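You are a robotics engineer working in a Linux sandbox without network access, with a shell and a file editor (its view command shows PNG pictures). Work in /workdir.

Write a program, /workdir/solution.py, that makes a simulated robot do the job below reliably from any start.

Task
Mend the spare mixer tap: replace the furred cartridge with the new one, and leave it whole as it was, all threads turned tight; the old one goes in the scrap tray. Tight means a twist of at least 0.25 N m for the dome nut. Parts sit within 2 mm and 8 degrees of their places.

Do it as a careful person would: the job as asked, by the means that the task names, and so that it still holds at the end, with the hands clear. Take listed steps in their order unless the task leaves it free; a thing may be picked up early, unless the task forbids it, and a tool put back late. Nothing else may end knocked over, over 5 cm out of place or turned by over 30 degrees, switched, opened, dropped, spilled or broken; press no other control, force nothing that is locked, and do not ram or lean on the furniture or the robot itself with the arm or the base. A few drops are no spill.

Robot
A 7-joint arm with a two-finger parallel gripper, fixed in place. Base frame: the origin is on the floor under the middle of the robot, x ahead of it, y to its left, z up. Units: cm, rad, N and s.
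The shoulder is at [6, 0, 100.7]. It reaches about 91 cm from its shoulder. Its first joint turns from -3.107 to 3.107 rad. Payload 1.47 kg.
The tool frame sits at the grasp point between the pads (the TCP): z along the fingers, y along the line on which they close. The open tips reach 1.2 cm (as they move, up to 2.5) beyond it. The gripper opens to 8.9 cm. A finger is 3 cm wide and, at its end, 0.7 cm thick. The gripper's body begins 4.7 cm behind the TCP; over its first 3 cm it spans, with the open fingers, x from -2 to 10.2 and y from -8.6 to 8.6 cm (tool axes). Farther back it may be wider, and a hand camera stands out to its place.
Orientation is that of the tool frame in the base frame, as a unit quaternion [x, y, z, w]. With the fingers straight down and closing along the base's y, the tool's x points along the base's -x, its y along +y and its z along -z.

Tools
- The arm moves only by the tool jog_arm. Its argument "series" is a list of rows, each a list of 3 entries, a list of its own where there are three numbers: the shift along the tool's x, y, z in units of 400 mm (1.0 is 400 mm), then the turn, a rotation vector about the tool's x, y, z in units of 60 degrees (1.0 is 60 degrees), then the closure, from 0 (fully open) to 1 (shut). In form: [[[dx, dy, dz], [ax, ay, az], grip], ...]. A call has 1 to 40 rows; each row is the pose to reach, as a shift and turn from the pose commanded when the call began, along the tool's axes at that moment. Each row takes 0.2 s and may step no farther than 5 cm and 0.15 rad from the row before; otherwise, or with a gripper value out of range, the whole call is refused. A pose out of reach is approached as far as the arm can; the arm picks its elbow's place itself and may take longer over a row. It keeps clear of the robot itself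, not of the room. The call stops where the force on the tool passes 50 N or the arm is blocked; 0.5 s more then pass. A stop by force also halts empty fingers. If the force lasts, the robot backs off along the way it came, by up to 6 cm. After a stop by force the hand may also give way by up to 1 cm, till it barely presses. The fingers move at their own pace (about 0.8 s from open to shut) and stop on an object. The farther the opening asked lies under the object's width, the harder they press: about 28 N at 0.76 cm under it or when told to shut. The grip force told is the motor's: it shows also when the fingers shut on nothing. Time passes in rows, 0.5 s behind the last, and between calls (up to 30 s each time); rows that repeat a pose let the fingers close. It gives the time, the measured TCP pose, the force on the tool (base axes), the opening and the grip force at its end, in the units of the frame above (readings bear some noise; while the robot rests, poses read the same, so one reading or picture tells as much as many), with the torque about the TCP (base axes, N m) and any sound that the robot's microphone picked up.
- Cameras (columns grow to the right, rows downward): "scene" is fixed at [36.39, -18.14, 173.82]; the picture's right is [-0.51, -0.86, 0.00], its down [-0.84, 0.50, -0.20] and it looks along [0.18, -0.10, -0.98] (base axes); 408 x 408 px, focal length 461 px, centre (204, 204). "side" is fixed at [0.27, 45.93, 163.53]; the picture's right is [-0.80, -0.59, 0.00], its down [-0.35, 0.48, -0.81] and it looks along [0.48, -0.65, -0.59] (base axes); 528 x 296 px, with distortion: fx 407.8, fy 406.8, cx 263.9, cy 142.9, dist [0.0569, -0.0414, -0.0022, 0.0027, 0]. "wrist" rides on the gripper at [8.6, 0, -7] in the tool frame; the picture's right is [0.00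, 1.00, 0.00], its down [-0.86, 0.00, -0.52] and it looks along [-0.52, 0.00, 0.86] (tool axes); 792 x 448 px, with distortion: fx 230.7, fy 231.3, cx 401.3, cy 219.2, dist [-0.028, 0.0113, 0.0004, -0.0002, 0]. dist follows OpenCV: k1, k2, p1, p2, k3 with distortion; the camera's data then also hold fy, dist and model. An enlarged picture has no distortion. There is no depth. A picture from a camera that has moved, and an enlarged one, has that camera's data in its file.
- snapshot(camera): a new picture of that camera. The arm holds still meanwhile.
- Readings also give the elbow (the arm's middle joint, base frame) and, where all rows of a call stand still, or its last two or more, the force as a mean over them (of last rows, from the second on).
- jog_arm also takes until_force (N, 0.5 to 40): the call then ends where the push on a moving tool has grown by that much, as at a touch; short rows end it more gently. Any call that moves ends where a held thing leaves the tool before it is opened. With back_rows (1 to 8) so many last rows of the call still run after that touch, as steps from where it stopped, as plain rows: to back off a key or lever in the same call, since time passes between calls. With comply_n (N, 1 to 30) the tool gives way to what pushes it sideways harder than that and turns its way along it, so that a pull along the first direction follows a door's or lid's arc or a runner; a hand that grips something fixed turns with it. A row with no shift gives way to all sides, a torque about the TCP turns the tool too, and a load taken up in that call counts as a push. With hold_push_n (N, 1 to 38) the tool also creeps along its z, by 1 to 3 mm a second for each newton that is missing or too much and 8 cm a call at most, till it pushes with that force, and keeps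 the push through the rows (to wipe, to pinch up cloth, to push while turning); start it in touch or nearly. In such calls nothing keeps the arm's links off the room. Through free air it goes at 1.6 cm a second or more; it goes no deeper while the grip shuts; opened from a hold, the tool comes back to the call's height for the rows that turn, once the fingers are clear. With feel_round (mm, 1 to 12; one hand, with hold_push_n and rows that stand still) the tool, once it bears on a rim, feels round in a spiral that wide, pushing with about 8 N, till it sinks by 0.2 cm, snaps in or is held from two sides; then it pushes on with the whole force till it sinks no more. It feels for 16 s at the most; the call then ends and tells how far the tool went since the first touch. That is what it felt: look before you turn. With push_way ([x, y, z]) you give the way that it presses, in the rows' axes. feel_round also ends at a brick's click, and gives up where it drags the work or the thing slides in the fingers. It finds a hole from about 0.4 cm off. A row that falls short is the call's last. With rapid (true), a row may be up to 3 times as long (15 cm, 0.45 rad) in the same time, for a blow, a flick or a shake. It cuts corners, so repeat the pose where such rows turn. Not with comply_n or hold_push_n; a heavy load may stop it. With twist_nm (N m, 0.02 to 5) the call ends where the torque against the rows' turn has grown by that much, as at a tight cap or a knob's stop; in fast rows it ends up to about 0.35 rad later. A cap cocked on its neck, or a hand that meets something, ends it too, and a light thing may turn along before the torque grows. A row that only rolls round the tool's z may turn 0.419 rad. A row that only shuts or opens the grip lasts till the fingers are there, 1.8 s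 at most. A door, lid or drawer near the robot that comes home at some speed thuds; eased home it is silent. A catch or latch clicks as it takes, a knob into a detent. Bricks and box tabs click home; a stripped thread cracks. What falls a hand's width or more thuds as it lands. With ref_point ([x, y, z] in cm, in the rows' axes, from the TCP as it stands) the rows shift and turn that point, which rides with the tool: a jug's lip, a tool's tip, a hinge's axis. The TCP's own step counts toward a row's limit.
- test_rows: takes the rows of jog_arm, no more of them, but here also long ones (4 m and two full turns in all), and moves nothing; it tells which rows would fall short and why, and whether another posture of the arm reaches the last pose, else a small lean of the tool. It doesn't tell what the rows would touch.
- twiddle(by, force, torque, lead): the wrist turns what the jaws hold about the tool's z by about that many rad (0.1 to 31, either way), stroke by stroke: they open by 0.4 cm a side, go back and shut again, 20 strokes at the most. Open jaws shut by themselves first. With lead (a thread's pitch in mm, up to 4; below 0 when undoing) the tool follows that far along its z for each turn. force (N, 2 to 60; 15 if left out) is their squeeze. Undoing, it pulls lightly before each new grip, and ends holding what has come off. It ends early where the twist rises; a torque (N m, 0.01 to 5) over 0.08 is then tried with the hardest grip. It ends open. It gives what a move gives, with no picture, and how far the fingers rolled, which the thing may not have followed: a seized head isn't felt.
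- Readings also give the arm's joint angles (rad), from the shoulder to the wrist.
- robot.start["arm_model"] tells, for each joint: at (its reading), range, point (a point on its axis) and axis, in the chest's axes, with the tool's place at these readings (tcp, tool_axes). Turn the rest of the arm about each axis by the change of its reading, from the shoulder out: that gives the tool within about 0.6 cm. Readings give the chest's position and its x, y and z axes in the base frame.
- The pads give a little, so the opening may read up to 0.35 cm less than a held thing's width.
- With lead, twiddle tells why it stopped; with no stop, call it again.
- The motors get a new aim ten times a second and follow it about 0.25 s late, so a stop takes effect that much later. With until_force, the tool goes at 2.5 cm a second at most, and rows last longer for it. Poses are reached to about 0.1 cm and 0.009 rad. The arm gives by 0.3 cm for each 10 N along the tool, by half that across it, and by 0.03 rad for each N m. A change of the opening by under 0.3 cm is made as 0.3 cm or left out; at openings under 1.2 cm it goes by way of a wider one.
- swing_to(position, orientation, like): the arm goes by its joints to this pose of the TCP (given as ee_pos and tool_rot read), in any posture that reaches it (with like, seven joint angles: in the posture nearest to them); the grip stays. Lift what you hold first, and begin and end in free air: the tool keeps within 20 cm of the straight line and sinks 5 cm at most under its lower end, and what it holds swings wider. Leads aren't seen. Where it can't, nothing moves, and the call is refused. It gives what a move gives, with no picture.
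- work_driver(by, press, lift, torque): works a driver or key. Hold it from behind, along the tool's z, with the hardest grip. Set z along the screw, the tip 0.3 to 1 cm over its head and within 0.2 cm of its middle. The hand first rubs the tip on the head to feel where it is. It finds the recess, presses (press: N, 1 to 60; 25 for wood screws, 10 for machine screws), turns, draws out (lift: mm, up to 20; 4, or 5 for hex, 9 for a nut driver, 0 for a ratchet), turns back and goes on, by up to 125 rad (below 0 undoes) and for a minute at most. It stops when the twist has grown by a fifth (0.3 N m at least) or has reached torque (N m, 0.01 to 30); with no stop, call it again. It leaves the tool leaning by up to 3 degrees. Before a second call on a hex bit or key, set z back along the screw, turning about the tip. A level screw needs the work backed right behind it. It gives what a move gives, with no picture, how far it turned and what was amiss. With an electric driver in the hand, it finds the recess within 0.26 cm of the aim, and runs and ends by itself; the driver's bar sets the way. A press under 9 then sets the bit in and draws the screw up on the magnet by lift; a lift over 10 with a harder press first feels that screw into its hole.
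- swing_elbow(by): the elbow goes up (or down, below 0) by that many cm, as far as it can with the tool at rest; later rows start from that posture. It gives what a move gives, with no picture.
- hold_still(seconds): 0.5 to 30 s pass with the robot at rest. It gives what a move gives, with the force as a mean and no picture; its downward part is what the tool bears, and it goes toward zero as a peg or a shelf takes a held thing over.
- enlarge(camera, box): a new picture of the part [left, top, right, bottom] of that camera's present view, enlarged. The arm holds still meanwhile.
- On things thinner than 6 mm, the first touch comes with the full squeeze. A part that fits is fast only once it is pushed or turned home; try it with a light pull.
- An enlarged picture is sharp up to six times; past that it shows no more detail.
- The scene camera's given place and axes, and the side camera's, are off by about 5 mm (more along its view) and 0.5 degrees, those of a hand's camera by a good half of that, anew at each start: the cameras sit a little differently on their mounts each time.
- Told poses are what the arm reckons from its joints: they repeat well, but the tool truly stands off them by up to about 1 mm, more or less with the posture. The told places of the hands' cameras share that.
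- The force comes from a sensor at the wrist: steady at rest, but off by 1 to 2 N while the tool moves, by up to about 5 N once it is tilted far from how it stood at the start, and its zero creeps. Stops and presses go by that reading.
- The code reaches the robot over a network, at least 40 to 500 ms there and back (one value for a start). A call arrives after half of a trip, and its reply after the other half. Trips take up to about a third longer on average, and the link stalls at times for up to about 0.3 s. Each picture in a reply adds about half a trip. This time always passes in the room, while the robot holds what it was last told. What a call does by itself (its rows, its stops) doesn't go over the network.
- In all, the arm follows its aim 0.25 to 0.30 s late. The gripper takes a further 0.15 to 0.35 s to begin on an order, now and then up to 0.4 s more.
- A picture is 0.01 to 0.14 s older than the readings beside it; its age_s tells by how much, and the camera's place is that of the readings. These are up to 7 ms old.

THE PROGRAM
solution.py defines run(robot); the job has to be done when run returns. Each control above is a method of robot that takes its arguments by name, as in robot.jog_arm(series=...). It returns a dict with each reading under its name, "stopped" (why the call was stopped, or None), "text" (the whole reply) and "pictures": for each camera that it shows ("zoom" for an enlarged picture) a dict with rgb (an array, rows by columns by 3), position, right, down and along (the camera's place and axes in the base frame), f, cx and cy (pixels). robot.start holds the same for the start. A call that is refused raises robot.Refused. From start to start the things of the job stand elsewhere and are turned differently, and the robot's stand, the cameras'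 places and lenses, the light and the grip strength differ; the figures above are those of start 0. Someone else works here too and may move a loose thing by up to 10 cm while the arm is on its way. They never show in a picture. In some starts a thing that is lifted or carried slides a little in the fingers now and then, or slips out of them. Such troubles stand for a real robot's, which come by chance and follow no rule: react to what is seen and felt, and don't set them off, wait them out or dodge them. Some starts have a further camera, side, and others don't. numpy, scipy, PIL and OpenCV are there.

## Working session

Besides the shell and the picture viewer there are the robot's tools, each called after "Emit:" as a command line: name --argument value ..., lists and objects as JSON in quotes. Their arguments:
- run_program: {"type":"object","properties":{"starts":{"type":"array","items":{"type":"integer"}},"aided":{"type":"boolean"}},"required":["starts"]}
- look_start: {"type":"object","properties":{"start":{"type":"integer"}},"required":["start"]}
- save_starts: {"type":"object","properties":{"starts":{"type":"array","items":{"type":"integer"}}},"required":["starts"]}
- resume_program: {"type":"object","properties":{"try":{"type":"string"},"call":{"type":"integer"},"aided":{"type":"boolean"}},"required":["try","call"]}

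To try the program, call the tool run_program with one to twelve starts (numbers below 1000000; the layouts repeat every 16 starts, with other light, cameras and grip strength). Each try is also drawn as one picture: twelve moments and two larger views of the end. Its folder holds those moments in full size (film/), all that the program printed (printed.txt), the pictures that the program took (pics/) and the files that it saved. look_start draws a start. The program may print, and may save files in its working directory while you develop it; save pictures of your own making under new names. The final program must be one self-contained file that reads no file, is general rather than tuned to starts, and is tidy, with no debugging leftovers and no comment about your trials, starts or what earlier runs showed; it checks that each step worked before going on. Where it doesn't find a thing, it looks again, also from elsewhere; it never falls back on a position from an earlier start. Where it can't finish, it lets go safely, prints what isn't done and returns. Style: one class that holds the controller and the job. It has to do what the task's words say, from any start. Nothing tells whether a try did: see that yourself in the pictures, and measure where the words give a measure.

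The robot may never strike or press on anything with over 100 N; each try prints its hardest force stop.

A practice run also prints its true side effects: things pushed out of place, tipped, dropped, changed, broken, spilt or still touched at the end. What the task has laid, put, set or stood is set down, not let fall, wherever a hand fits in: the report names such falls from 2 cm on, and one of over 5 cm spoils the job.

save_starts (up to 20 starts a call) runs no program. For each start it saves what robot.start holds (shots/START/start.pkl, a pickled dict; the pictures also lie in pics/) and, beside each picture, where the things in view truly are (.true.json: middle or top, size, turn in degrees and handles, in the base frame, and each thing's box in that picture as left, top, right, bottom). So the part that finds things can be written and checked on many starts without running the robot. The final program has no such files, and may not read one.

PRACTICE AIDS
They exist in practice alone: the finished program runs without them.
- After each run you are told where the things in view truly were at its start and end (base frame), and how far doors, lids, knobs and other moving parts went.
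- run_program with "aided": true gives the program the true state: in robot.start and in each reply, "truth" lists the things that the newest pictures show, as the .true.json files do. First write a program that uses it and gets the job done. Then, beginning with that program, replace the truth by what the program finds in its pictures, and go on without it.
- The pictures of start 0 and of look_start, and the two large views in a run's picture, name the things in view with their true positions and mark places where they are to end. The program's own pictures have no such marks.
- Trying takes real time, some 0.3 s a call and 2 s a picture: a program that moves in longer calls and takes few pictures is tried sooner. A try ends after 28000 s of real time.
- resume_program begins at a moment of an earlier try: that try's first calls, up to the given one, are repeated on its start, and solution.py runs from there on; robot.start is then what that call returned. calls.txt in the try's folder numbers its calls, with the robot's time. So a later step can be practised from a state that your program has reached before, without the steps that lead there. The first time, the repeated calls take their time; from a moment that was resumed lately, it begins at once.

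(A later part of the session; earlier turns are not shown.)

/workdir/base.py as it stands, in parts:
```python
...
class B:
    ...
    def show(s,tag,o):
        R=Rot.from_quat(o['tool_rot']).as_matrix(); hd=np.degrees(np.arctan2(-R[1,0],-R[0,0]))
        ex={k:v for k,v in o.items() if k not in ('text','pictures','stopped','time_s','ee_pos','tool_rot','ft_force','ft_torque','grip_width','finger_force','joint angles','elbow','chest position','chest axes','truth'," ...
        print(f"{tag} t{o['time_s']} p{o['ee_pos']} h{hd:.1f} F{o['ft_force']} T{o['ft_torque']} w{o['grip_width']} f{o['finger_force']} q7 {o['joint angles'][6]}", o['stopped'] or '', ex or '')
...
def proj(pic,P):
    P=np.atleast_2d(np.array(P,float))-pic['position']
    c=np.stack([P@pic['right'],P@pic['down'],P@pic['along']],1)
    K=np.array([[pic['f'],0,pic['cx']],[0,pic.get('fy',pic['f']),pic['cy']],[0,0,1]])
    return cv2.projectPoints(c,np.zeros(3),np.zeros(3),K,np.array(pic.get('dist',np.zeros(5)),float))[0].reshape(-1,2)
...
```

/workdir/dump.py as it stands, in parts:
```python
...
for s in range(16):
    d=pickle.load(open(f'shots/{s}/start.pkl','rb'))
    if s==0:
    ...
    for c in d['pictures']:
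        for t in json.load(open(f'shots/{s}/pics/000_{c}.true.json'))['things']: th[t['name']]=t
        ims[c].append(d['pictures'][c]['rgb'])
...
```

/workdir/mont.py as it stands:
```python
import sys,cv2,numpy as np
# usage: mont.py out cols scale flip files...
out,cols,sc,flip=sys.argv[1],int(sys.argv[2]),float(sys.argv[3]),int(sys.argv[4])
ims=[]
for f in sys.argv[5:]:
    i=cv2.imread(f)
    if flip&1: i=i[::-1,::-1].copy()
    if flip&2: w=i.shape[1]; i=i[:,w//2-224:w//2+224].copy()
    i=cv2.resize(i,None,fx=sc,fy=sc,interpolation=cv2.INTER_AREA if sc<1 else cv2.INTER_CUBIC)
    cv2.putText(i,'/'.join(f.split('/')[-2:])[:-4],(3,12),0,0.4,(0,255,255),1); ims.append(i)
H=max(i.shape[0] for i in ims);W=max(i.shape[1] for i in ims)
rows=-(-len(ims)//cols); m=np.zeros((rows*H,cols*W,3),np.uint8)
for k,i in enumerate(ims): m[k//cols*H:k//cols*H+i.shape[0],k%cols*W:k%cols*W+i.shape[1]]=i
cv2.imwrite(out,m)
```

Emit:
resume_program --try "005_start0" --call 160 --aided true

```text
start 0: the program ran to its end; ended at 367 s after 173 calls; force stops 0; side effects: none; picture: runs/006_start0/film.png
truly, at the start (base frame, cm): new cartridge middle [52.5, -14.9, 77.4], turned 164.0 degrees; dome nut middle [68.5, -23.5, 86.1], turned -90.0 degrees; tap lever middle [68.5, -27.2, 89.9], turned -90.0 degrees; mixer scrap top [58.5, -45.5, 74.4], turned -90.0 degrees; scrap tray middle [58.5, -45.5, 75.2], turned -90.0 degrees
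truly, at the end (base frame, cm): dome nut middle [68.5, -23.5, 86.1], turned 101.0 degrees; tap lever middle [68.5, -27.2, 90.0], turned -90.0 degrees; furred cartridge middle [58.2, -45.4, 77.8], turned -90.0 degrees; mixer scrap top [58.5, -45.5, 74.4], turned -90.0 degrees; leaflet middle [87.3, -29.3, 87.3], turned -94.0 degrees; scrap tray middle [58.5, -45.5, 75.2], turned -90.0 degrees
truly, parts that move: green gift box right inner wall turns from 90 (shut) to 0 (open) degrees: 0 at the start, 0 to 0 on the way, 0 at the end
]}
move t353.0 p[68.52, -23.58, 92.1] h90.9 F[0.1, -0.4, -0.4] T[-0.05, 0.02, -0.01] w4.35 f27.4 q7 1.089 stopped in row 8: the force on the tool changed by as much as was asked; the commanded pose now lies on the row's line, as far along as the tool got {'stopped in row 8': "the force on the tool changed by as much as was asked; the commanded pose now lies on the row's line, as far along as the tool got"}
   TRUE {'name': 'tap lever', 'centre': [68.5, -27.2, 91.1], 'size': [11.8, 4.4, 3.6], 'yaw': -90.0, 'tilt': 0, 'foot_top_z': [89.3, 92.9]}
push t354.1 p[68.53, -23.58, 92.12] h90.9 F[-1.2, -1.8, 0.5] T[-0.08, 0.06, 0.0] w4.35 f27.8 q7 1.091  
push t355.1 p[68.53, -23.58, 91.96] h90.9 F[-1.9, -2.1, 1.0] T[-0.02, 0.08, 0.0] w4.35 f27.0 q7 1.091  
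push t356.1 p[68.55, -23.58, 91.8] h90.9 F[-2.2, -1.7, 0.9] T[-0.06, 0.07, 0.01] w4.35 f28.1 q7 1.089  
push t357.0 p[68.52, -23.57, 91.65] h90.9 F[-2.4, -1.6, 1.0] T[-0.07, 0.05, 0.0] w4.35 f27.1 q7 1.089  
push t358.0 p[68.54, -23.59, 91.52] h90.9 F[-2.3, -1.5, 1.2] T[-0.09, 0.06, 0.0] w4.35 f27.7 q7 1.089  
push t358.9 p[68.52, -23.59, 91.35] h90.9 F[-2.1, -1.9, 1.0] T[-0.04, 0.02, 0.0] w4.35 f27.6 q7 1.089  
push t359.9 p[68.53, -23.58, 91.23] h90.9 F[-2.0, -2.1, 0.8] T[-0.04, -0.01, 0.01] w4.35 f28.2 q7 1.087  
push t360.9 p[68.54, -23.57, 91.04] h90.9 F[-1.9, -2.2, 1.1] T[0.0, 0.0, 0.02] w4.35 f28.3 q7 1.087  
push t361.8 p[68.54, -23.57, 91.04] h90.9 F[-2.6, -1.9, 3.1] T[0.03, 0.04, 0.02] w4.35 f28.2 q7 1.087  
push t362.8 p[68.54, -23.57, 91.03] h90.9 F[-3.1, -1.7, 4.3] T[0.04, 0.08, 0.01] w4.35 f27.7 q7 1.087  
   TRUE {'name': 'tap lever', 'centre': [68.5, -27.2, 90.0], 'size': [11.8, 4.4, 3.6], 'yaw': -90.0, 'tilt': 0, 'foot_top_z': [88.2, 91.8]}
move t363.7 p[68.52, -23.57, 91.04] h90.9 F[1.1, -3.6, -0.9] T[-0.01, -0.03, 0.02] w4.35 f27.6 q7 1.087  
grip t365.5 p[68.49, -23.39, 91.14] h90.9 F[-0.1, 0.5, 0.5] T[-0.08, -0.01, -0.01] w6.47 f0.0 q7 1.089  {'mean force': [0.04, -0.77, 0.09]}
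move t366.8 p[68.45, -23.4, 100.08] h90.9 F[-0.3, 0.1, 0.4] T[-0.02, -0.04, 0.0] w6.47 f0.1 q7 1.115  
   TRUE {'name': 'new cartridge', 'centre': [68.3, -23.5, 86.4], 'size': [3.5, 3.8, 6.8], 'yaw': -90.0, 'tilt': 0, 'foot_top_z': [83.0, 89.8]}
   TRUE {'name': 'dome nut', 'centre': [68.5, -23.5, 86.1], 'size': [5.6, 5.6, 3.5], 'yaw': 101.0, 'tilt': 0, 'foot_top_z': [84.4, 87.9]}
   TRUE {'name': 'tap lever', 'centre': [68.5, -27.2, 90.0], 'size': [11.8, 4.4, 3.6], 'yaw': -90.0, 'tilt': 0, 'foot_top_z': [88.2, 91.8]}
```

```bash
cd /workdir; R=$(ls -d runs/* | tail -1); echo $R; cut -c1-190 $R/printed.txt | sed "s/'size': [^]]*], //; s/'name': //"
```

```text
runs/006_start0
move t212.3 p[52.52, -14.95, 96.12] h90.5 F[0.0, -0.1, 0.6] T[0.01, 0.0, 0.0] w5.95 f0.1 q7 1.234  
turn t214.8 p[52.52, -15.01, 96.09] h-106.0 F[-0.3, 0.3, 0.4] T[-0.05, -0.06, 0.0] w5.95 f0.1 q7 -1.613  
move t216.2 p[52.53, -15.01, 85.11] h-106.3 F[-0.6, -0.3, 0.5] T[0.03, -0.1, 0.0] w5.95 f0.0 q7 -1.635  
turn t218.5 p[52.54, -15.02, 85.12] h118.5 F[-0.2, -0.1, 0.5] T[0.02, -0.03, -0.01] w5.95 f0.0 q7 0.665  
turn t220.1 p[52.52, -15.03, 85.08] h163.8 F[0.0, 0.2, 0.5] T[-0.04, 0.0, 0.01] w5.95 f0.1 q7 -0.098  
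turn t222.5 p[52.52, -15.06, 85.13] h28.8 F[-0.4, -0.3, 0.3] T[0.03, -0.06, 0.0] w5.95 f0.0 q7 2.189  
turn t225.9 p[52.55, -14.97, 85.07] h-106.2 F[0.1, 0.1, 0.3] T[-0.03, 0.01, 0.0] w5.95 f0.0 q7 -1.616  
turn t227.3 p[52.53, -14.99, 85.07] h-77.3 F[0.0, 0.4, 0.6] T[-0.05, 0.0, 0.0] w5.95 f0.1 q7 -2.108  
grip t228.8 p[52.53, -14.99, 85.07] h-77.4 F[-0.1, 0.3, 0.6] T[-0.05, -0.02, 0.0] w4.95 f0.2 q7 -2.107  {'mean force': [-0.06, 0.23, 0.57]}
move t231.6 p[52.53, -15.01, 79.61] h-77.4 F[0.0, 0.2, 0.6] T[-0.04, 0.0, -0.01] w4.95 f0.1 q7 -2.133  
move t232.6 p[52.52, -15.02, 79.64] h-77.4 F[0.0, 0.1, 0.5] T[-0.03, -0.01, 0.0] w4.95 f0.1 q7 -2.133  {'mean force': [-0.03, 0.21, 0.58]}
grip t234.3 p[52.53, -15.02, 79.65] h-77.4 F[-0.4, 0.2, 0.7] T[-0.01, -0.03, 0.01] w3.48 f27.8 q7 -2.136  {'mean force': [-0.18, 0.2, 0.73]}
move t235.1 p[52.42, -15.01, 82.58] h-77.4 F[0.4, 0.4, -0.2] T[-0.07, 0.07, 0.01] w3.48 f28.2 q7 -2.128  
   TRUE {'new cartridge', 'centre': [52.5, -14.8, 80.3], 'yaw': 164.0, 'tilt': 0, 'foot_top_z': [76.9, 83.8]}
move t236.8 p[52.47, -15.01, 94.07] h-77.5 F[0.0, 0.0, -0.4] T[0.0, -0.01, 0.0] w3.48 f27.8 q7 -2.107  
turn t240.2 p[52.54, -14.96, 94.11] h28.4 F[-0.1, 0.1, -0.2] T[-0.02, -0.01, -0.01] w3.48 f27.2 q7 2.314  
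move t242.2 p[68.63, -23.45, 94.15] h28.5 F[-0.6, 0.4, 0.3] T[-0.07, -0.11, 0.01] w3.48 f27.8 q7 2.203  
move t243.3 p[68.53, -23.48, 92.11] h28.5 F[-0.3, 0.0, -0.2] T[-0.01, -0.05, 0.0] w3.48 f27.9 q7 2.197  {'mean force': [-0.02, 0.07, -0.29]}
   TRUE {'new cartridge', 'centre': [68.3, -23.6, 89.9], 'yaw': -90.0, 'tilt': 0, 'foot_top_z': [86.4, 93.3]}
move t246.9 p[68.53, -23.48, 88.63] h28.5 F[0.2, 2.2, 3.3] T[0.12, -0.04, 0.02] w3.48 f27.8 q7 2.187  
   TRUE {'new cartridge', 'centre': [68.3, -23.5, 86.4], 'yaw': -90.0, 'tilt': 0, 'foot_top_z': [83.0, 89.8]}
grip t248.8 p[68.48, -23.53, 88.36] h28.4 F[-0.1, 0.2, 0.5] T[-0.04, -0.01, 0.0] w4.95 f0.1 q7 2.192  {'mean force': [-0.12, 0.64, 1.3]}
move t250.2 p[68.55, -23.51, 95.12] h28.4 F[0.1, 0.0, 0.9] T[-0.01, 0.0, 0.0] w4.95 f0.0 q7 2.204  
   TRUE {'new cartridge', 'centre': [68.3, -23.5, 86.4], 'yaw': -90.0, 'tilt': 0, 'foot_top_z': [83.0, 89.8]}
turn t252.2 p[68.56, -23.48, 95.13] h89.8 F[0.1, 0.3, 0.4] T[-0.05, 0.0, 0.01] w4.95 f0.1 q7 1.183  
move t254.2 p[64.03, -7.98, 95.09] h89.7 F[-0.3, 0.0, 0.6] T[-0.01, -0.06, 0.0] w4.95 f0.1 q7 1.421  
grip t255.9 p[64.1, -8.07, 95.06] h89.7 F[-0.2, 0.3, 0.4] T[-0.05, -0.02, 0.01] w7.47 f0.1 q7 1.419  {'mean force': [-0.17, 0.17, 0.48]}
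move t257.7 p[64.13, -8.04, 79.13] h89.7 F[0.1, 0.5, 0.5] T[-0.07, 0.0, 0.0] w7.47 f0.0 q7 1.403  
move t259.2 p[64.09, -8.03, 76.73] h89.7 F[-0.3, 0.0, 0.4] T[-0.01, -0.06, 0.01] w7.47 f0.0 q7 1.401  
grip t261.4 p[64.07, -8.04, 76.73] h89.7 F[-0.2, 0.1, 0.5] T[-0.02, -0.06, 0.01] w5.67 f27.3 q7 1.401  {'mean force': [-0.38, 0.01, 0.58]}
move t263.4 p[64.11, -7.98, 94.95] h89.7 F[0.2, 0.1, -1.1] T[-0.02, 0.0, 0.0] w5.67 f27.8 q7 1.424  
   TRUE {'dome nut', 'centre': [64.1, -8.0, 94.0], 'yaw': -119.0, 'tilt': 0, 'foot_top_z': [92.3, 95.8]}
turn t266.8 p[64.06, -7.99, 95.05] h-52.1 F[-0.3, -0.8, -0.8] T[0.11, -0.05, 0.01] w5.67 f27.3 q7 -2.224  
move t268.5 p[68.59, -23.48, 95.13] h-51.8 F[-0.2, 0.4, -0.7] T[-0.06, -0.05, 0.0] w5.67 f27.9 q7 -2.471  
move t269.7 p[68.48, -23.49, 93.11] h-52.0 F[0.0, 0.1, -0.8] T[-0.02, 0.01, -0.01] w5.67 f28.0 q7 -2.464  {'mean force': [-0.21, -0.04, -1.01]}
   TRUE {'dome nut', 'centre': [68.5, -23.5, 92.1], 'yaw': 99.0, 'tilt': 1, 'foot_top_z': [90.4, 93.9]}
move t274.4 p[68.47, -23.46, 87.6] h-52.0 F[-0.1, 0.6, 0.8] T[0.02, -0.01, 0.02] w5.67 f27.7 q7 -2.449 stopped in row 20: the force on the tool changed by as much as was asked; the commanded
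   TRUE {'dome nut', 'centre': [68.5, -23.5, 86.6], 'yaw': 100.0, 'tilt': 0, 'foot_top_z': [84.8, 88.3]}
screw t276.0 p[68.49, -23.47, 87.57] h-106.1 F[-3.3, 1.3, 0.8] T[0.0, -0.1, 0.03] w5.67 f28.0 q7 -1.567  
   TRUE {'dome nut', 'centre': [68.5, -23.5, 86.6], 'yaw': 45.0, 'tilt': 0, 'foot_top_z': [84.8, 88.3]}
screw t277.6 p[68.49, -23.48, 87.55] h-160.4 F[-2.1, 1.6, 1.0] T[-0.08, -0.04, 0.04] w5.67 f27.2 q7 -0.681  
   TRUE {'dome nut', 'centre': [68.5, -23.5, 86.6], 'yaw': -9.0, 'tilt': 0, 'foot_top_z': [84.8, 88.3]}
screw t279.1 p[68.5, -23.47, 87.51] h144.8 F[-0.7, 0.3, 0.5] T[0.21, -0.19, 0.0] w5.67 f27.3 q7 0.209  
   TRUE {'dome nut', 'centre': [68.5, -23.5, 86.5], 'yaw': -64.0, 'tilt': 0, 'foot_top_z': [84.8, 88.3]}
screw t280.8 p[68.49, -23.47, 87.48] h90.3 F[-5.0, 1.2, 1.2] T[0.12, -0.25, 0.05] w5.67 f27.6 q7 1.103  
   TRUE {'dome nut', 'centre': [68.5, -23.5, 86.5], 'yaw': -118.0, 'tilt': 0, 'foot_top_z': [84.8, 88.3]}
screw t282.4 p[68.49, -23.46, 87.46] h35.9 F[-4.0, 1.1, 1.3] T[0.04, -0.1, 0.04] w5.67 f27.5 q7 1.995  
   TRUE {'dome nut', 'centre': [68.5, -23.5, 86.5], 'yaw': -173.0, 'tilt': 0, 'foot_top_z': [84.7, 88.2]}
grip t284.5 p[68.5, -23.45, 87.46] h35.7 F[-0.4, 0.1, 0.3] T[-0.02, -0.07, 0.0] w7.05 f0.0 q7 1.998  {'mean force': [-0.51, 0.06, 0.28]}
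turn t288.1 p[68.53, -23.51, 87.48] h-50.9 F[0.0, -0.3, -0.1] T[0.05, -0.01, -0.01] w7.05 f0.0 q7 -2.466  
grip t289.9 p[68.55, -23.52, 87.48] h-51.4 F[-0.5, -0.1, 0.5] T[0.01, -0.06, 0.0] w5.72 f27.5 q7 -2.461  {'mean force': [-0.32, -0.04, 0.37]}
screw t291.2 p[68.47, -23.56, 87.47] h-105.9 F[-0.3, 0.0, 0.6] T[-0.02, -0.01, 0.05] w5.72 f27.6 q7 -1.573  
   TRUE {'dome nut', 'centre': [68.5, -23.5, 86.5], 'yaw': 133.0, 'tilt': 0, 'foot_top_z': [84.7, 88.2]}
screw t292.8 p[68.43, -23.51, 87.43] h-160.7 F[-2.8, 1.0, 1.5] T[0.15, 0.13, 0.05] w5.72 f27.8 q7 -0.684  
   TRUE {'dome nut', 'centre': [68.5, -23.5, 86.4], 'yaw': 78.0, 'tilt': 0, 'foot_top_z': [84.7, 88.2]}
screw t294.3 p[68.41, -23.45, 87.39] h145.1 F[-5.1, 1.4, 1.4] T[0.26, -0.11, 0.03] w5.72 f27.8 q7 0.201  
   TRUE {'dome nut', 'centre': [68.5, -23.5, 86.4], 'yaw': 24.0, 'tilt': 0, 'foot_top_z': [84.7, 88.2]}
screw t295.9 p[68.52, -23.4, 87.38] h90.6 F[-4.1, 2.0, 0.8] T[0.09, -0.24, 0.03] w5.72 f27.7 q7 1.091  
   TRUE {'dome nut', 'centre': [68.5, -23.5, 86.4], 'yaw': -31.0, 'tilt': 0, 'foot_top_z': [84.6, 88.1]}
screw t298.1 p[68.55, -23.44, 87.36] h36.8 F[1.6, 2.5, 0.5] T[-0.02, -0.06, -0.04] w5.72 f28.2 q7 1.972  
   TRUE {'dome nut', 'centre': [68.5, -23.5, 86.4], 'yaw': -84.0, 'tilt': 0, 'foot_top_z': [84.6, 88.1]}
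grip t300.6 p[68.5, -23.51, 87.36] h36.4 F[-0.2, 0.2, 0.6] T[-0.03, -0.04, 0.0] w7.05 f0.0 q7 1.979  {'mean force': [0.1, 0.56, 0.27]}
turn t304.2 p[68.52, -23.47, 87.39] h-51.2 F[-0.2, 0.6, 0.3] T[-0.09, -0.04, 0.01] w7.05 f0.1 q7 -2.464  
grip t306.0 p[68.54, -23.52, 87.43] h-51.2 F[-0.4, 0.4, 0.4] T[-0.07, -0.06, 0.0] w5.72 f27.7 q7 -2.464  {'mean force': [-0.33, 0.42, 0.36]}
screw t307.3 p[68.5, -23.54, 87.4] h-106.0 F[-1.5, 0.3, 2.8] T[0.08, 0.13, 0.03] w5.72 f27.7 q7 -1.573  
   TRUE {'dome nut', 'centre': [68.5, -23.5, 86.3], 'yaw': -140.0, 'tilt': 0, 'foot_top_z': [84.6, 88.1]}
screw t308.9 p[68.46, -23.48, 87.36] h-160.5 F[-4.3, 2.4, 1.5] T[-0.37, -0.14, 0.02] w5.72 f27.9 q7 -0.686  
   TRUE {'dome nut', 'centre': [68.5, -23.5, 86.3], 'yaw': 166.0, 'tilt': 0, 'foot_top_z': [84.6, 88.1]}
screw t310.4 p[68.46, -23.43, 87.34] h145.1 F[-5.3, 1.4, 1.7] T[0.26, -0.14, 0.03] w5.72 f27.6 q7 0.199  
   TRUE {'dome nut', 'centre': [68.5, -23.5, 86.3], 'yaw': 111.0, 'tilt': 0, 'foot_top_z': [84.6, 88.1]}
screw t311.9 p[68.5, -23.44, 87.29] h91.0 F[-5.0, 2.9, 2.2] T[0.04, -0.3, -0.02] w5.72 f28.0 q7 1.082  
   TRUE {'dome nut', 'centre': [68.5, -23.5, 86.3], 'yaw': 57.0, 'tilt': 0, 'foot_top_z': [84.5, 88.0]}
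screw t313.4 p[68.54, -23.45, 87.26] h36.5 F[2.1, 0.6, 0.3] T[0.35, 0.24, 0.04] w5.72 f27.5 q7 1.976  
   TRUE {'dome nut', 'centre': [68.5, -23.5, 86.3], 'yaw': 3.0, 'tilt': 0, 'foot_top_z': [84.5, 88.0]}
grip t315.2 p[68.53, -23.51, 87.3] h36.5 F[-0.3, 0.2, 0.4] T[-0.04, -0.04, 0.0] w6.95 f0.0 q7 1.976  {'mean force': [-0.01, 0.67, 0.33]}
turn t318.8 p[68.54, -23.51, 87.36] h-51.3 F[0.4, 0.2, 0.4] T[-0.01, 0.05, -0.01] w6.95 f0.0 q7 -2.466  
grip t320.9 p[68.55, -23.5, 87.25] h-51.3 F[-1.7, -0.1, 1.0] T[0.24, -0.39, -0.02] w5.72 f27.4 q7 -2.466  {'mean force': [-0.06, 0.19, 0.92]}
screw t322.3 p[68.49, -23.53, 87.23] h-106.1 F[-1.3, 1.0, 0.4] T[-0.18, -0.43, 0.04] w5.72 f28.2 q7 -1.576  
   TRUE {'dome nut', 'centre': [68.5, -23.5, 86.2], 'yaw': -52.0, 'tilt': 0, 'foot_top_z': [84.5, 88.0]}
screw t323.8 p[68.45, -23.49, 87.2] h-160.2 F[-2.3, 1.3, 0.5] T[-0.08, -0.04, -0.04] w5.72 f27.7 q7 -0.693  
   TRUE {'dome nut', 'centre': [68.5, -23.5, 86.2], 'yaw': -106.0, 'tilt': 0, 'foot_top_z': [84.5, 88.0]}
screw t325.3 p[68.46, -23.45, 87.18] h145.1 F[-3.3, 0.6, 0.3] T[0.19, -0.13, 0.03] w5.72 f27.1 q7 0.197  
   TRUE {'dome nut', 'centre': [68.5, -23.5, 86.2], 'yaw': -161.0, 'tilt': 0, 'foot_top_z': [84.4, 87.9]}
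screw t326.8 p[68.51, -23.42, 87.15] h90.8 F[-4.1, 2.6, 0.9] T[0.0, -0.37, 0.01] w5.72 f27.7 q7 1.084  
   TRUE {'dome nut', 'centre': [68.5, -23.5, 86.2], 'yaw': 145.0, 'tilt': 0, 'foot_top_z': [84.4, 87.9]}
screw t328.5 p[68.51, -23.47, 87.11] h45.9 F[-3.4, 2.2, 1.4] T[-0.21, -0.11, -0.28] w5.72 f28.2 q7 1.819 stopped in row 4: the torque grew by the amount asked; the commanded pose is now the 
   TRUE {'dome nut', 'centre': [68.5, -23.5, 86.1], 'yaw': 105.0, 'tilt': 0, 'foot_top_z': [84.4, 87.9]}
screw t329.4 p[68.5, -23.46, 87.11] h45.0 F[1.1, -0.8, 0.5] T[0.07, 0.14, 0.32] w5.72 f27.2 q7 1.831  
screw t330.2 p[68.54, -23.43, 87.11] h42.7 F[0.2, -0.4, 0.4] T[-0.05, -0.01, 0.39] w5.72 f27.3 q7 1.871  
screw t330.9 p[68.56, -23.41, 87.11] h40.5 F[-0.1, -0.1, 0.6] T[-0.03, -0.03, 0.32] w5.67 f27.0 q7 1.906  
screw t331.7 p[68.59, -23.4, 87.11] h38.1 F[1.3, -0.2, 0.5] T[0.01, -0.04, 0.23] w5.65 f26.5 q7 1.946  
screw t332.5 p[68.49, -23.49, 87.12] h35.6 F[-0.5, -0.3, 0.6] T[0.17, 0.25, 0.33] w5.6 f25.3 q7 1.984  
screw t333.2 p[68.48, -23.5, 87.12] h33.8 F[-2.7, -0.8, 1.7] T[-0.02, 0.09, 0.54] w5.6 f25.3 q7 2.014  
   TRUE {'dome nut', 'centre': [68.5, -23.5, 86.1], 'yaw': 101.0, 'tilt': 0, 'foot_top_z': [84.4, 87.9]}
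grip t335.0 p[68.55, -23.41, 87.11] h32.6 F[0.0, 0.2, 0.7] T[-0.03, 0.0, 0.0] w6.95 f0.1 q7 2.035  {'mean force': [-0.33, -0.27, 0.57]}
move t336.1 p[68.46, -23.48, 95.89] h32.6 F[0.0, 0.2, 0.2] T[-0.03, 0.0, 0.0] w6.95 f0.0 q7 2.066  
turn t337.5 p[68.46, -23.49, 96.06] h91.1 F[0.3, 0.6, 0.1] T[-0.08, 0.05, 0.0] w6.95 f0.2 q7 1.098  
move t339.0 p[56.02, -28.1, 95.94] h90.9 F[0.2, 0.5, 0.9] T[-0.06, 0.04, 0.0] w6.95 f0.0 q7 0.942  
grip t340.6 p[56.04, -28.12, 95.97] h90.9 F[0.1, 0.3, 0.5] T[-0.04, 0.01, 0.0] w6.15 f0.0 q7 0.942  {'mean force': [0.1, 0.29, 0.54]}
move t342.4 p[56.18, -28.14, 79.0] h90.9 F[0.0, 0.1, 1.1] T[-0.02, -0.02, 0.01] w6.15 f0.0 q7 0.874  
move t343.8 p[56.09, -28.14, 76.81] h90.9 F[-0.1, 0.2, 0.6] T[-0.04, -0.02, 0.01] w6.15 f0.1 q7 0.864  
grip t346.1 p[56.09, -28.13, 76.82] h90.9 F[-0.1, 0.2, 0.6] T[-0.01, -0.03, 0.0] w4.35 f27.2 q7 0.864  {'mean force': [-0.03, 0.21, 0.7]}
move t348.0 p[56.06, -28.15, 95.96] h90.9 F[0.1, 0.4, -0.8] T[-0.04, 0.02, 0.0] w4.35 f27.4 q7 0.942  
move t349.6 p[68.45, -23.53, 96.01] h90.8 F[-0.3, 0.1, -0.1] T[-0.02, -0.04, -0.01] w4.35 f27.4 q7 1.1  
move t350.8 p[68.5, -23.45, 93.5] h90.9 F[-0.2, 0.3, -0.6] T[-0.04, -0.04, 0.0] w4.35 f27.7 q7 1.094  {'mean force': [-0.05, 0.03, -0.94]}
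   TRUE {'tap lever', 'centre': [68.5, -27.1, 92.5], 'yaw': -90.0, 'tilt': 0, 'foot_top_z': [90.7, 94.3]}
move t353.0 p[68.52, -23.58, 92.1] h90.9 F[0.1, -0.4, -0.4] T[-0.05, 0.02, -0.01] w4.35 f27.4 q7 1.089 stopped in row 8: the force on the tool changed by as much as was asked; the commanded 
   TRUE {'tap lever', 'centre': [68.5, -27.2, 91.1], 'yaw': -90.0, 'tilt': 0, 'foot_top_z': [89.3, 92.9]}
push t354.1 p[68.53, -23.58, 92.12] h90.9 F[-1.2, -1.8, 0.5] T[-0.08, 0.06, 0.0] w4.35 f27.8 q7 1.091  
push t355.1 p[68.53, -23.58, 91.96] h90.9 F[-1.9, -2.1, 1.0] T[-0.02, 0.08, 0.0] w4.35 f27.0 q7 1.091  
push t356.1 p[68.55, -23.58, 91.8] h90.9 F[-2.2, -1.7, 0.9] T[-0.06, 0.07, 0.01] w4.35 f28.1 q7 1.089  
push t357.0 p[68.52, -23.57, 91.65] h90.9 F[-2.4, -1.6, 1.0] T[-0.07, 0.05, 0.0] w4.35 f27.1 q7 1.089  
push t358.0 p[68.54, -23.59, 91.52] h90.9 F[-2.3, -1.5, 1.2] T[-0.09, 0.06, 0.0] w4.35 f27.7 q7 1.089  
push t358.9 p[68.52, -23.59, 91.35] h90.9 F[-2.1, -1.9, 1.0] T[-0.04, 0.02, 0.0] w4.35 f27.6 q7 1.089  
push t359.9 p[68.53, -23.58, 91.23] h90.9 F[-2.0, -2.1, 0.8] T[-0.04, -0.01, 0.01] w4.35 f28.2 q7 1.087  
push t360.9 p[68.54, -23.57, 91.04] h90.9 F[-1.9, -2.2, 1.1] T[0.0, 0.0, 0.02] w4.35 f28.3 q7 1.087  
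push t361.8 p[68.54, -23.57, 91.04] h90.9 F[-2.6, -1.9, 3.1] T[0.03, 0.04, 0.02] w4.35 f28.2 q7 1.087  
push t362.8 p[68.54, -23.57, 91.03] h90.9 F[-3.1, -1.7, 4.3] T[0.04, 0.08, 0.01] w4.35 f27.7 q7 1.087  
   TRUE {'tap lever', 'centre': [68.5, -27.2, 90.0], 'yaw': -90.0, 'tilt': 0, 'foot_top_z': [88.2, 91.8]}
move t363.7 p[68.52, -23.57, 91.04] h90.9 F[1.1, -3.6, -0.9] T[-0.01, -0.03, 0.02] w4.35 f27.6 q7 1.087  
grip t365.5 p[68.49, -23.39, 91.14] h90.9 F[-0.1, 0.5, 0.5] T[-0.08, -0.01, -0.01] w6.47 f0.0 q7 1.089  {'mean force': [0.04, -0.77, 0.09]}
move t366.8 p[68.45, -23.4, 100.08] h90.9 F[-0.3, 0.1, 0.4] T[-0.02, -0.04, 0.0] w6.47 f0.1 q7 1.115  
   TRUE {'new cartridge', 'centre': [68.3, -23.5, 86.4], 'yaw': -90.0, 'tilt': 0, 'foot_top_z': [83.0, 89.8]}
   TRUE {'dome nut', 'centre': [68.5, -23.5, 86.1], 'yaw': 101.0, 'tilt': 0, 'foot_top_z': [84.4, 87.9]}
   TRUE {'tap lever', 'centre': [68.5, -27.2, 90.0], 'yaw': -90.0, 'tilt': 0, 'foot_top_z': [88.2, 91.8]}
```

```bash
cd /workdir; cat > rect.py <<'E'
import pickle,json,numpy as np,cv2
from base import proj
ims=[]
for s in range(16):
    d=pickle.load(open(f'shots/{s}/start.pkl','rb'))
    th={}
    for c in d['pictures']:
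        for t in json.load(open(f'shots/{s}/pics/000_{c}.true.json'))['things']: th[t['name']]=t
    T=np.array(th['dome nut']['centre']); a=np.radians(th['tap lever']['yaw'])
    U=np.array([np.cos(a),np.sin(a),0]);V=np.array([-np.sin(a),np.cos(a),0])
    uu,vv=np.meshgrid(np.arange(-35,40,0.2),np.arange(35,-30,-0.2))
    P=np.array([T[0],T[1],74])+uu[...,None]*U+vv[...,None]*V
    pic=d['pictures']['scene']; q=proj(pic,P.reshape(-1,3)).reshape(*uu.shape,2).astype(np.float32)-0.5
    im=cv2.remap(pic['rgb'],q[...,0],q[...,1],cv2.INTER_LINEAR)[...,::-1].copy()
    for g in range(-30,41,10):
        im[:,min(374,(g+35)*5)][::4]=(0,255,0)
        if g<35: im[min(324,(35-g)*5)][::4]=(0,255,0)
    c=np.array(th['new cartridge']['centre'])-T
    cv2.putText(im,f'{s}: {c@U:.1f},{c@V:.1f}',(3,315),0,0.5,(0,255,255),1)
    ims.append(im)
cv2.imwrite('pics/m.png',np.vstack([np.hstack(ims[i*4:i*4+4]) for i in range(4)]))
E
python3 rect.py; R=runs/006_start0; python3 mont.py pics/m2.png 4 0.9 3 $R/c0z.png $R/c1z.png $R/c2z.png $R/c3z.png $R/chz.png $R/ciz.png $R/ckz.png $R/nhz.png
```

```text
(no output)
```

View /workdir/pics/m.png

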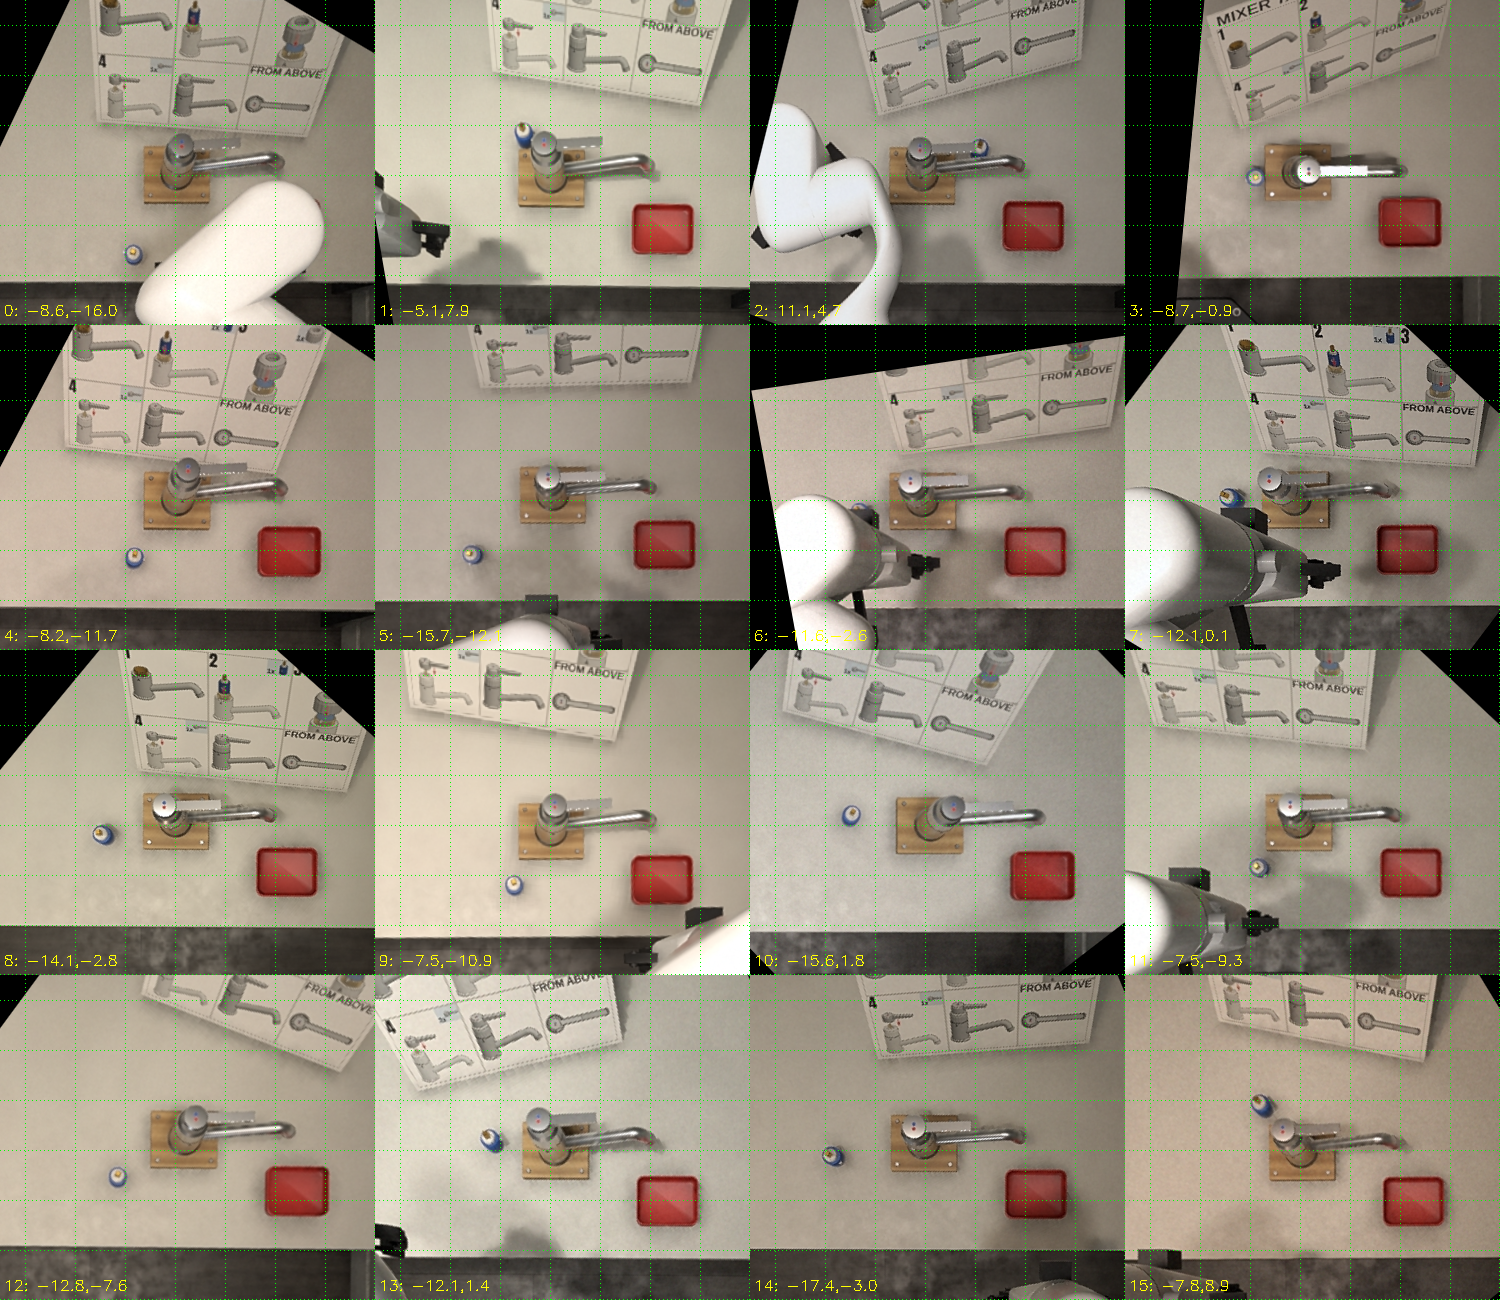

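View /workdir/pics/m2.png

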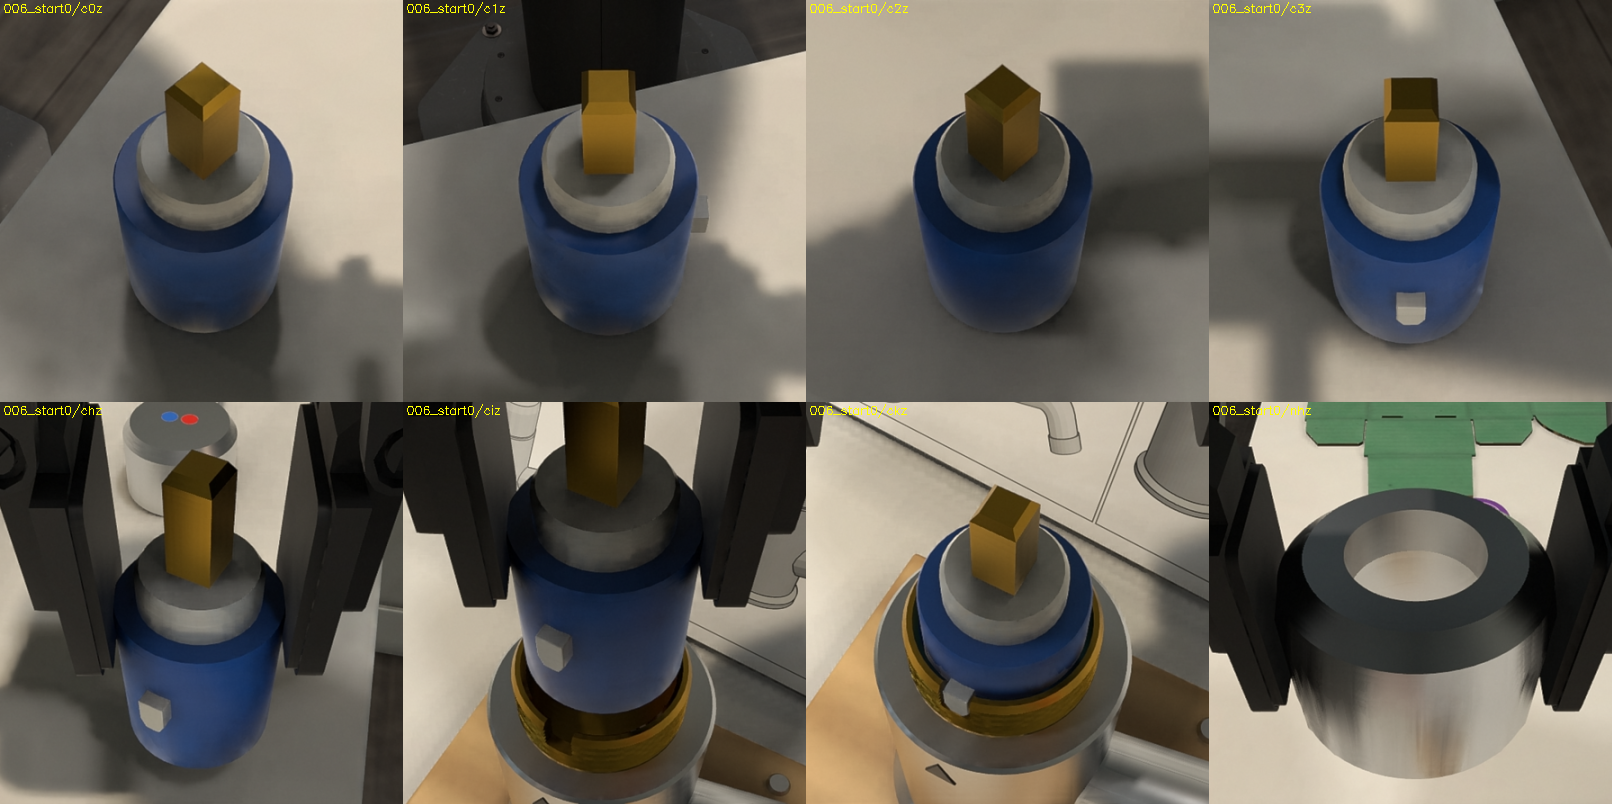

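```bash
cd /workdir; cat > eng.py <<'E'
import cv2
import numpy as np
from scipy.optimize import least_squares
from scipy.spatial import ConvexHull
from scipy.spatial.transform import Rotation as Rot

UP = np.array([0.0, 0.0, 1.0])


def pose(point=(0, 0, 0), turn=(0, 0, 0)):
    """4 x 4 pose from a point and a rotation vector."""
    m = np.eye(4)
    m[:3, :3] = cv2.Rodrigues(np.array(turn, float))[0]
    m[:3, 3] = point
    return m


def apply(m, points):
    return np.asarray(points, float) @ m[:3, :3].T + m[:3, 3]


def inverse(m):
    return np.linalg.inv(m)


def lathe(*profile):
    """Solid of revolution about z; its (r, z) outline runs counter-clockwise."""
    return {"profile": np.array(profile, float)}


def block(*corners):
    """Convex solid with these corners."""
    corners = np.array(corners, float)
    faces = np.unique(ConvexHull(corners).equations.round(6), axis=0)
    on = np.abs(corners @ faces[:, :3].T + faces[:, 3]) < 1e-4
    bent = faces[:, :3] @ faces[:, :3].T < 0.98
    edges = [(a, b) for i, a in enumerate(corners) for j, b in enumerate(corners[:i])
             if bent[np.ix_(on[i] & on[j], on[i] & on[j])].any()]
    return {"faces": faces, "edges": edges}


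def box(xs, ys, zs):
    return block(*[(x, y, z) for x in xs for y in ys for z in zs])


def inside(solids, points, margin=0.015):
    """Which points lie within any of the solids."""
    hit = np.zeros(points.shape[:-1], bool)
    for solid in solids:
        if "faces" in solid:
            faces = solid["faces"]
            hit |= (points @ faces[:, :3].T + faces[:, 3]).max(-1) < -margin
        elif "profile" in solid:
            r, z = np.hypot(points[..., 0], points[..., 1]) + margin, points[..., 2]
            odd = np.zeros_like(hit)
            for (r0, z0), (r1, z1) in zip(solid["profile"], np.roll(solid["profile"], -1, 0)):
                if z0 != z1:
                    odd ^= ((z0 > z) != (z1 > z)) & (r < r0 + (r1 - r0) * (z - z0) / (z1 - z0))
            hit |= odd
    return hit


def outline(solids, eye, gap=0.15):
    """Points and directions of the edges that are seen from eye."""
    points, ways = [], []

    def line(a, b):
        length = np.linalg.norm(b - a)
        n = max(1, int(length / gap))
        points.append(a + (np.arange(n)[:, None] + 0.5) / n * (b - a))
        ways.append(np.tile((b - a) / length, (n, 1)))

    def circle(centre, r):
        a = np.linspace(0, 2 * np.pi, max(12, int(2 * np.pi * r / gap)), endpoint=False)
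        points.append(centre + r * np.stack([np.cos(a), np.sin(a), 0 * a], 1))
        ways.append(np.stack([-np.sin(a), np.cos(a), 0 * a], 1))

    for solid in solids:
        for a, b in solid.get("edges", []):
            line(np.array(a, float), np.array(b, float))
        for centre, r in solid.get("circles", []):
            circle(np.array(centre, float), r)
        profile = solid.get("profile", np.zeros((0, 2)))
        for (r0, z0), (r1, z1) in zip(profile, np.roll(profile, -1, 0)):
            if r0 > 0:
                circle(z0 * UP, r0)
            if z1 > z0 and r0 > 0:
                c = (r0 + (r1 - r0) / (z1 - z0) * (eye[2] - z0)) / max(np.hypot(*eye[:2]), 1e-6)
                for side in (-1, 1) if abs(c) < 1 else ():
                    a = np.arctan2(eye[1], eye[0]) + side * np.arccos(c)
                    out = np.array([np.cos(a), np.sin(a), 0])
                    line(r0 * out + z0 * UP, r1 * out + z1 * UP)
    points, ways = np.vstack(points), np.vstack(ways)
    seen = ~hidden(solids, points, eye)
    return points[seen], ways[seen]


def hidden(solids, points, eye):
    rays = eye - points
    rays /= np.linalg.norm(rays, axis=1, keepdims=True)
    return inside(solids, points[:, None] + rays[:, None] * np.geomspace(0.04, 9, 36)[:, None]).any(1)


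def as_view(pic):
    """A picture with its camera's pose and a smoothed copy for finding edges."""
    camera = np.eye(4)
    camera[:3] = np.stack([pic["right"], pic["down"], pic["along"], pic["position"]], 1)
    soft = cv2.GaussianBlur(np.sqrt(pic["rgb"].astype(np.float32) + 4) * 16, (0, 0), 1.0)
    return {"rgb": pic["rgb"], "soft": soft, "told": camera, "camera": camera,
            "focal": np.array([pic["f"], pic.get("fy", pic["f"])]),
            "centre": np.array([pic["cx"], pic["cy"]]) - 0.5,
            "dist": np.array(pic.get("dist", np.zeros(5)), float)}


def project(view, points, camera=None):
    """Pixels of points; far off the picture for what is behind the camera."""
    c = apply(inverse(view["camera"] if camera is None else camera), points)
    x, y = np.moveaxis(np.clip(c[..., :2] / np.maximum(c[..., 2:], 1e-3), -3, 3), -1, 0)
    k1, k2, p1, p2, k3 = view["dist"][:5]
    rr = x * x + y * y
    s = 1 + rr * (k1 + rr * (k2 + rr * k3))
    xy = np.stack([x * s + 2 * p1 * x * y + p2 * (rr + 2 * x * x),
                   y * s + p1 * (rr + 2 * y * y) + 2 * p2 * x * y], -1)
    return np.where(c[..., 2:] > 0.5, xy * view["focal"] + view["centre"], -1e4)


def rays(view, pixels):
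    matrix = np.array([[view["focal"][0], 0, view["centre"][0]], [0, view["focal"][1], view["centre"][1]], [0, 0, 1]])
    xy = cv2.undistortPoints(np.array(pixels, float).reshape(-1, 1, 2), matrix, view["dist"]).reshape(-1, 2)
    ways = np.c_[xy, np.ones(len(xy))] @ view["camera"][:3, :3].T
    return ways / np.linalg.norm(ways, axis=1, keepdims=True)


def on_level(view, pixels, z):
    ways, eye = rays(view, pixels), view["camera"][:3, 3]
    return eye + ways * ((z - eye[2]) / np.minimum(ways[:, 2], -1e-3))[:, None]


def in_picture(view, pixels, border=3):
    height, width = view["rgb"].shape[:2]
    return ((pixels > border) & (pixels < np.array([width, height]) - 1 - border)).all(-1)


def sample(image, pixels):
    flat = pixels.reshape(len(pixels), -1, 2).astype(np.float32)
    values = cv2.remap(image, flat[..., 0], flat[..., 1], cv2.INTER_LINEAR, borderMode=cv2.BORDER_REPLICATE)
    return values.reshape(pixels.shape[:-1] + image.shape[2:])


def seen_edges(view, solids, place, gap):
    """The model's edge points in sight, with their pixels and their normals in the picture."""
    eye = view["camera"][:3, 3]
    points, ways = outline(solids, apply(inverse(place), eye), gap)
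    pixels = project(view, apply(place, points))
    keep = in_picture(view, pixels)
    for others, at in view.get("covers", []):
        keep &= ~hidden(others, apply(inverse(at) @ place, points), apply(inverse(at), eye))
    along = project(view, apply(place, points + 0.01 * ways)) - pixels
    along /= np.linalg.norm(along, axis=1, keepdims=True) + 1e-9
    return points[keep], pixels[keep], along[keep] @ np.array([[0.0, 1.0], [-1.0, 0.0]])


def nearest_edges(view, pixels, normals, reach):
    """Offset in pixels and strength of the best picture edge along each normal."""
    steps = np.arange(-int(reach) - 2, int(reach) + 3)
    along = normals @ np.array([[0.0, 1.0], [-1.0, 0.0]])
    grid = (pixels[:, None, None] + steps[:, None, None] * normals[:, None, None]
            + np.array([-2.0, 0.0, 2.0])[:, None] * along[:, None, None])
    strip = sample(view["soft"], grid).mean(2)
    slope = np.linalg.norm(strip[:, 2:] - strip[:, :-2], axis=-1) / 2
    before, mid, after = slope[:, :-2], slope[:, 1:-1], slope[:, 2:]
    peak = (mid >= before) & (mid > after)
    best = (peak * np.sqrt(np.minimum(mid, 12)) * np.exp(-(steps[2:-2] / reach) ** 2)).argmax(1)
    a, b, c = (v[np.arange(len(best)), best] for v in (before, mid, after))
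    offset = steps[2:-2][best] + np.clip(0.5 * (a - c) / np.minimum(a - 2 * b + c, -1e-6), -0.5, 0.5)
    return offset, b * peak[np.arange(len(best)), best]
E
cat > geo.py <<'E'
from eng import *
import pickle
def load(f):
    d=pickle.load(open(f+'.pkl','rb')); v=as_view(d['pic']); v['d']=d; return v
def draw(v,solids,place,gap=0.1):
    im=v['rgb'][...,::-1].copy()
    p,px,n=seen_edges(v,solids,place,gap)
    for q in px: im[int(round(q[1])),int(round(q[0]))]=(0,0,255)
    return im
if __name__=='__main__':
    # triangulate hand-picked dots
    for k in range(3):
        v=load(f'runs/003_start0/l{k}z'); rgb=v['rgb'].astype(int)
        for m in (rgb[...,0]-rgb[...,1]>50, rgb[...,2]-rgb[...,0]>30):
            n,l,st,c=cv2.connectedComponentsWithStats(m.astype(np.uint8)); i=1+st[1:,4].argmax()
            print(k,st[i],[on_level(v,c[i],z)[0].round(2) for z in (90.6,91.0)], st[i,2]/v['focal'][0]*((np.array([68.5,-23.5,90.8])-v['camera'][:3,3])@v['camera'][:3,2]))
E
python3 geo.py
```

```text
0 [ 402  261   41   34 1112] [array([ 68.13, -22.91,  90.6 ]), array([ 68.14, -23.16,  91.  ])] 0.615011167027417
0 [ 350  260   41   35 1108] [array([ 68.93, -22.91,  90.6 ]), array([ 68.92, -23.16,  91.  ])] 0.615011167027417
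1 [ 371  278   40   34 1057] [array([ 67.63, -23.38,  90.6 ]), array([ 67.89, -23.38,  91.  ])] 0.601840367965368
1 [  88  377  102   70 5335] [array([ 65.19, -19.28,  90.6 ]), array([ 65.52, -19.4 ,  91.  ])] 1.5346929383116883
2 [   0  417  227   30 5879] [array([ 63.74, -27.16,  90.6 ]), array([ 63.87, -26.82,  91.  ])] 3.4047827858946627
2 [ 405  248   41   35 1118] [array([ 68.92, -23.83,  90.6 ]), array([ 68.91, -23.58,  91.  ])] 0.6149607674963928
```

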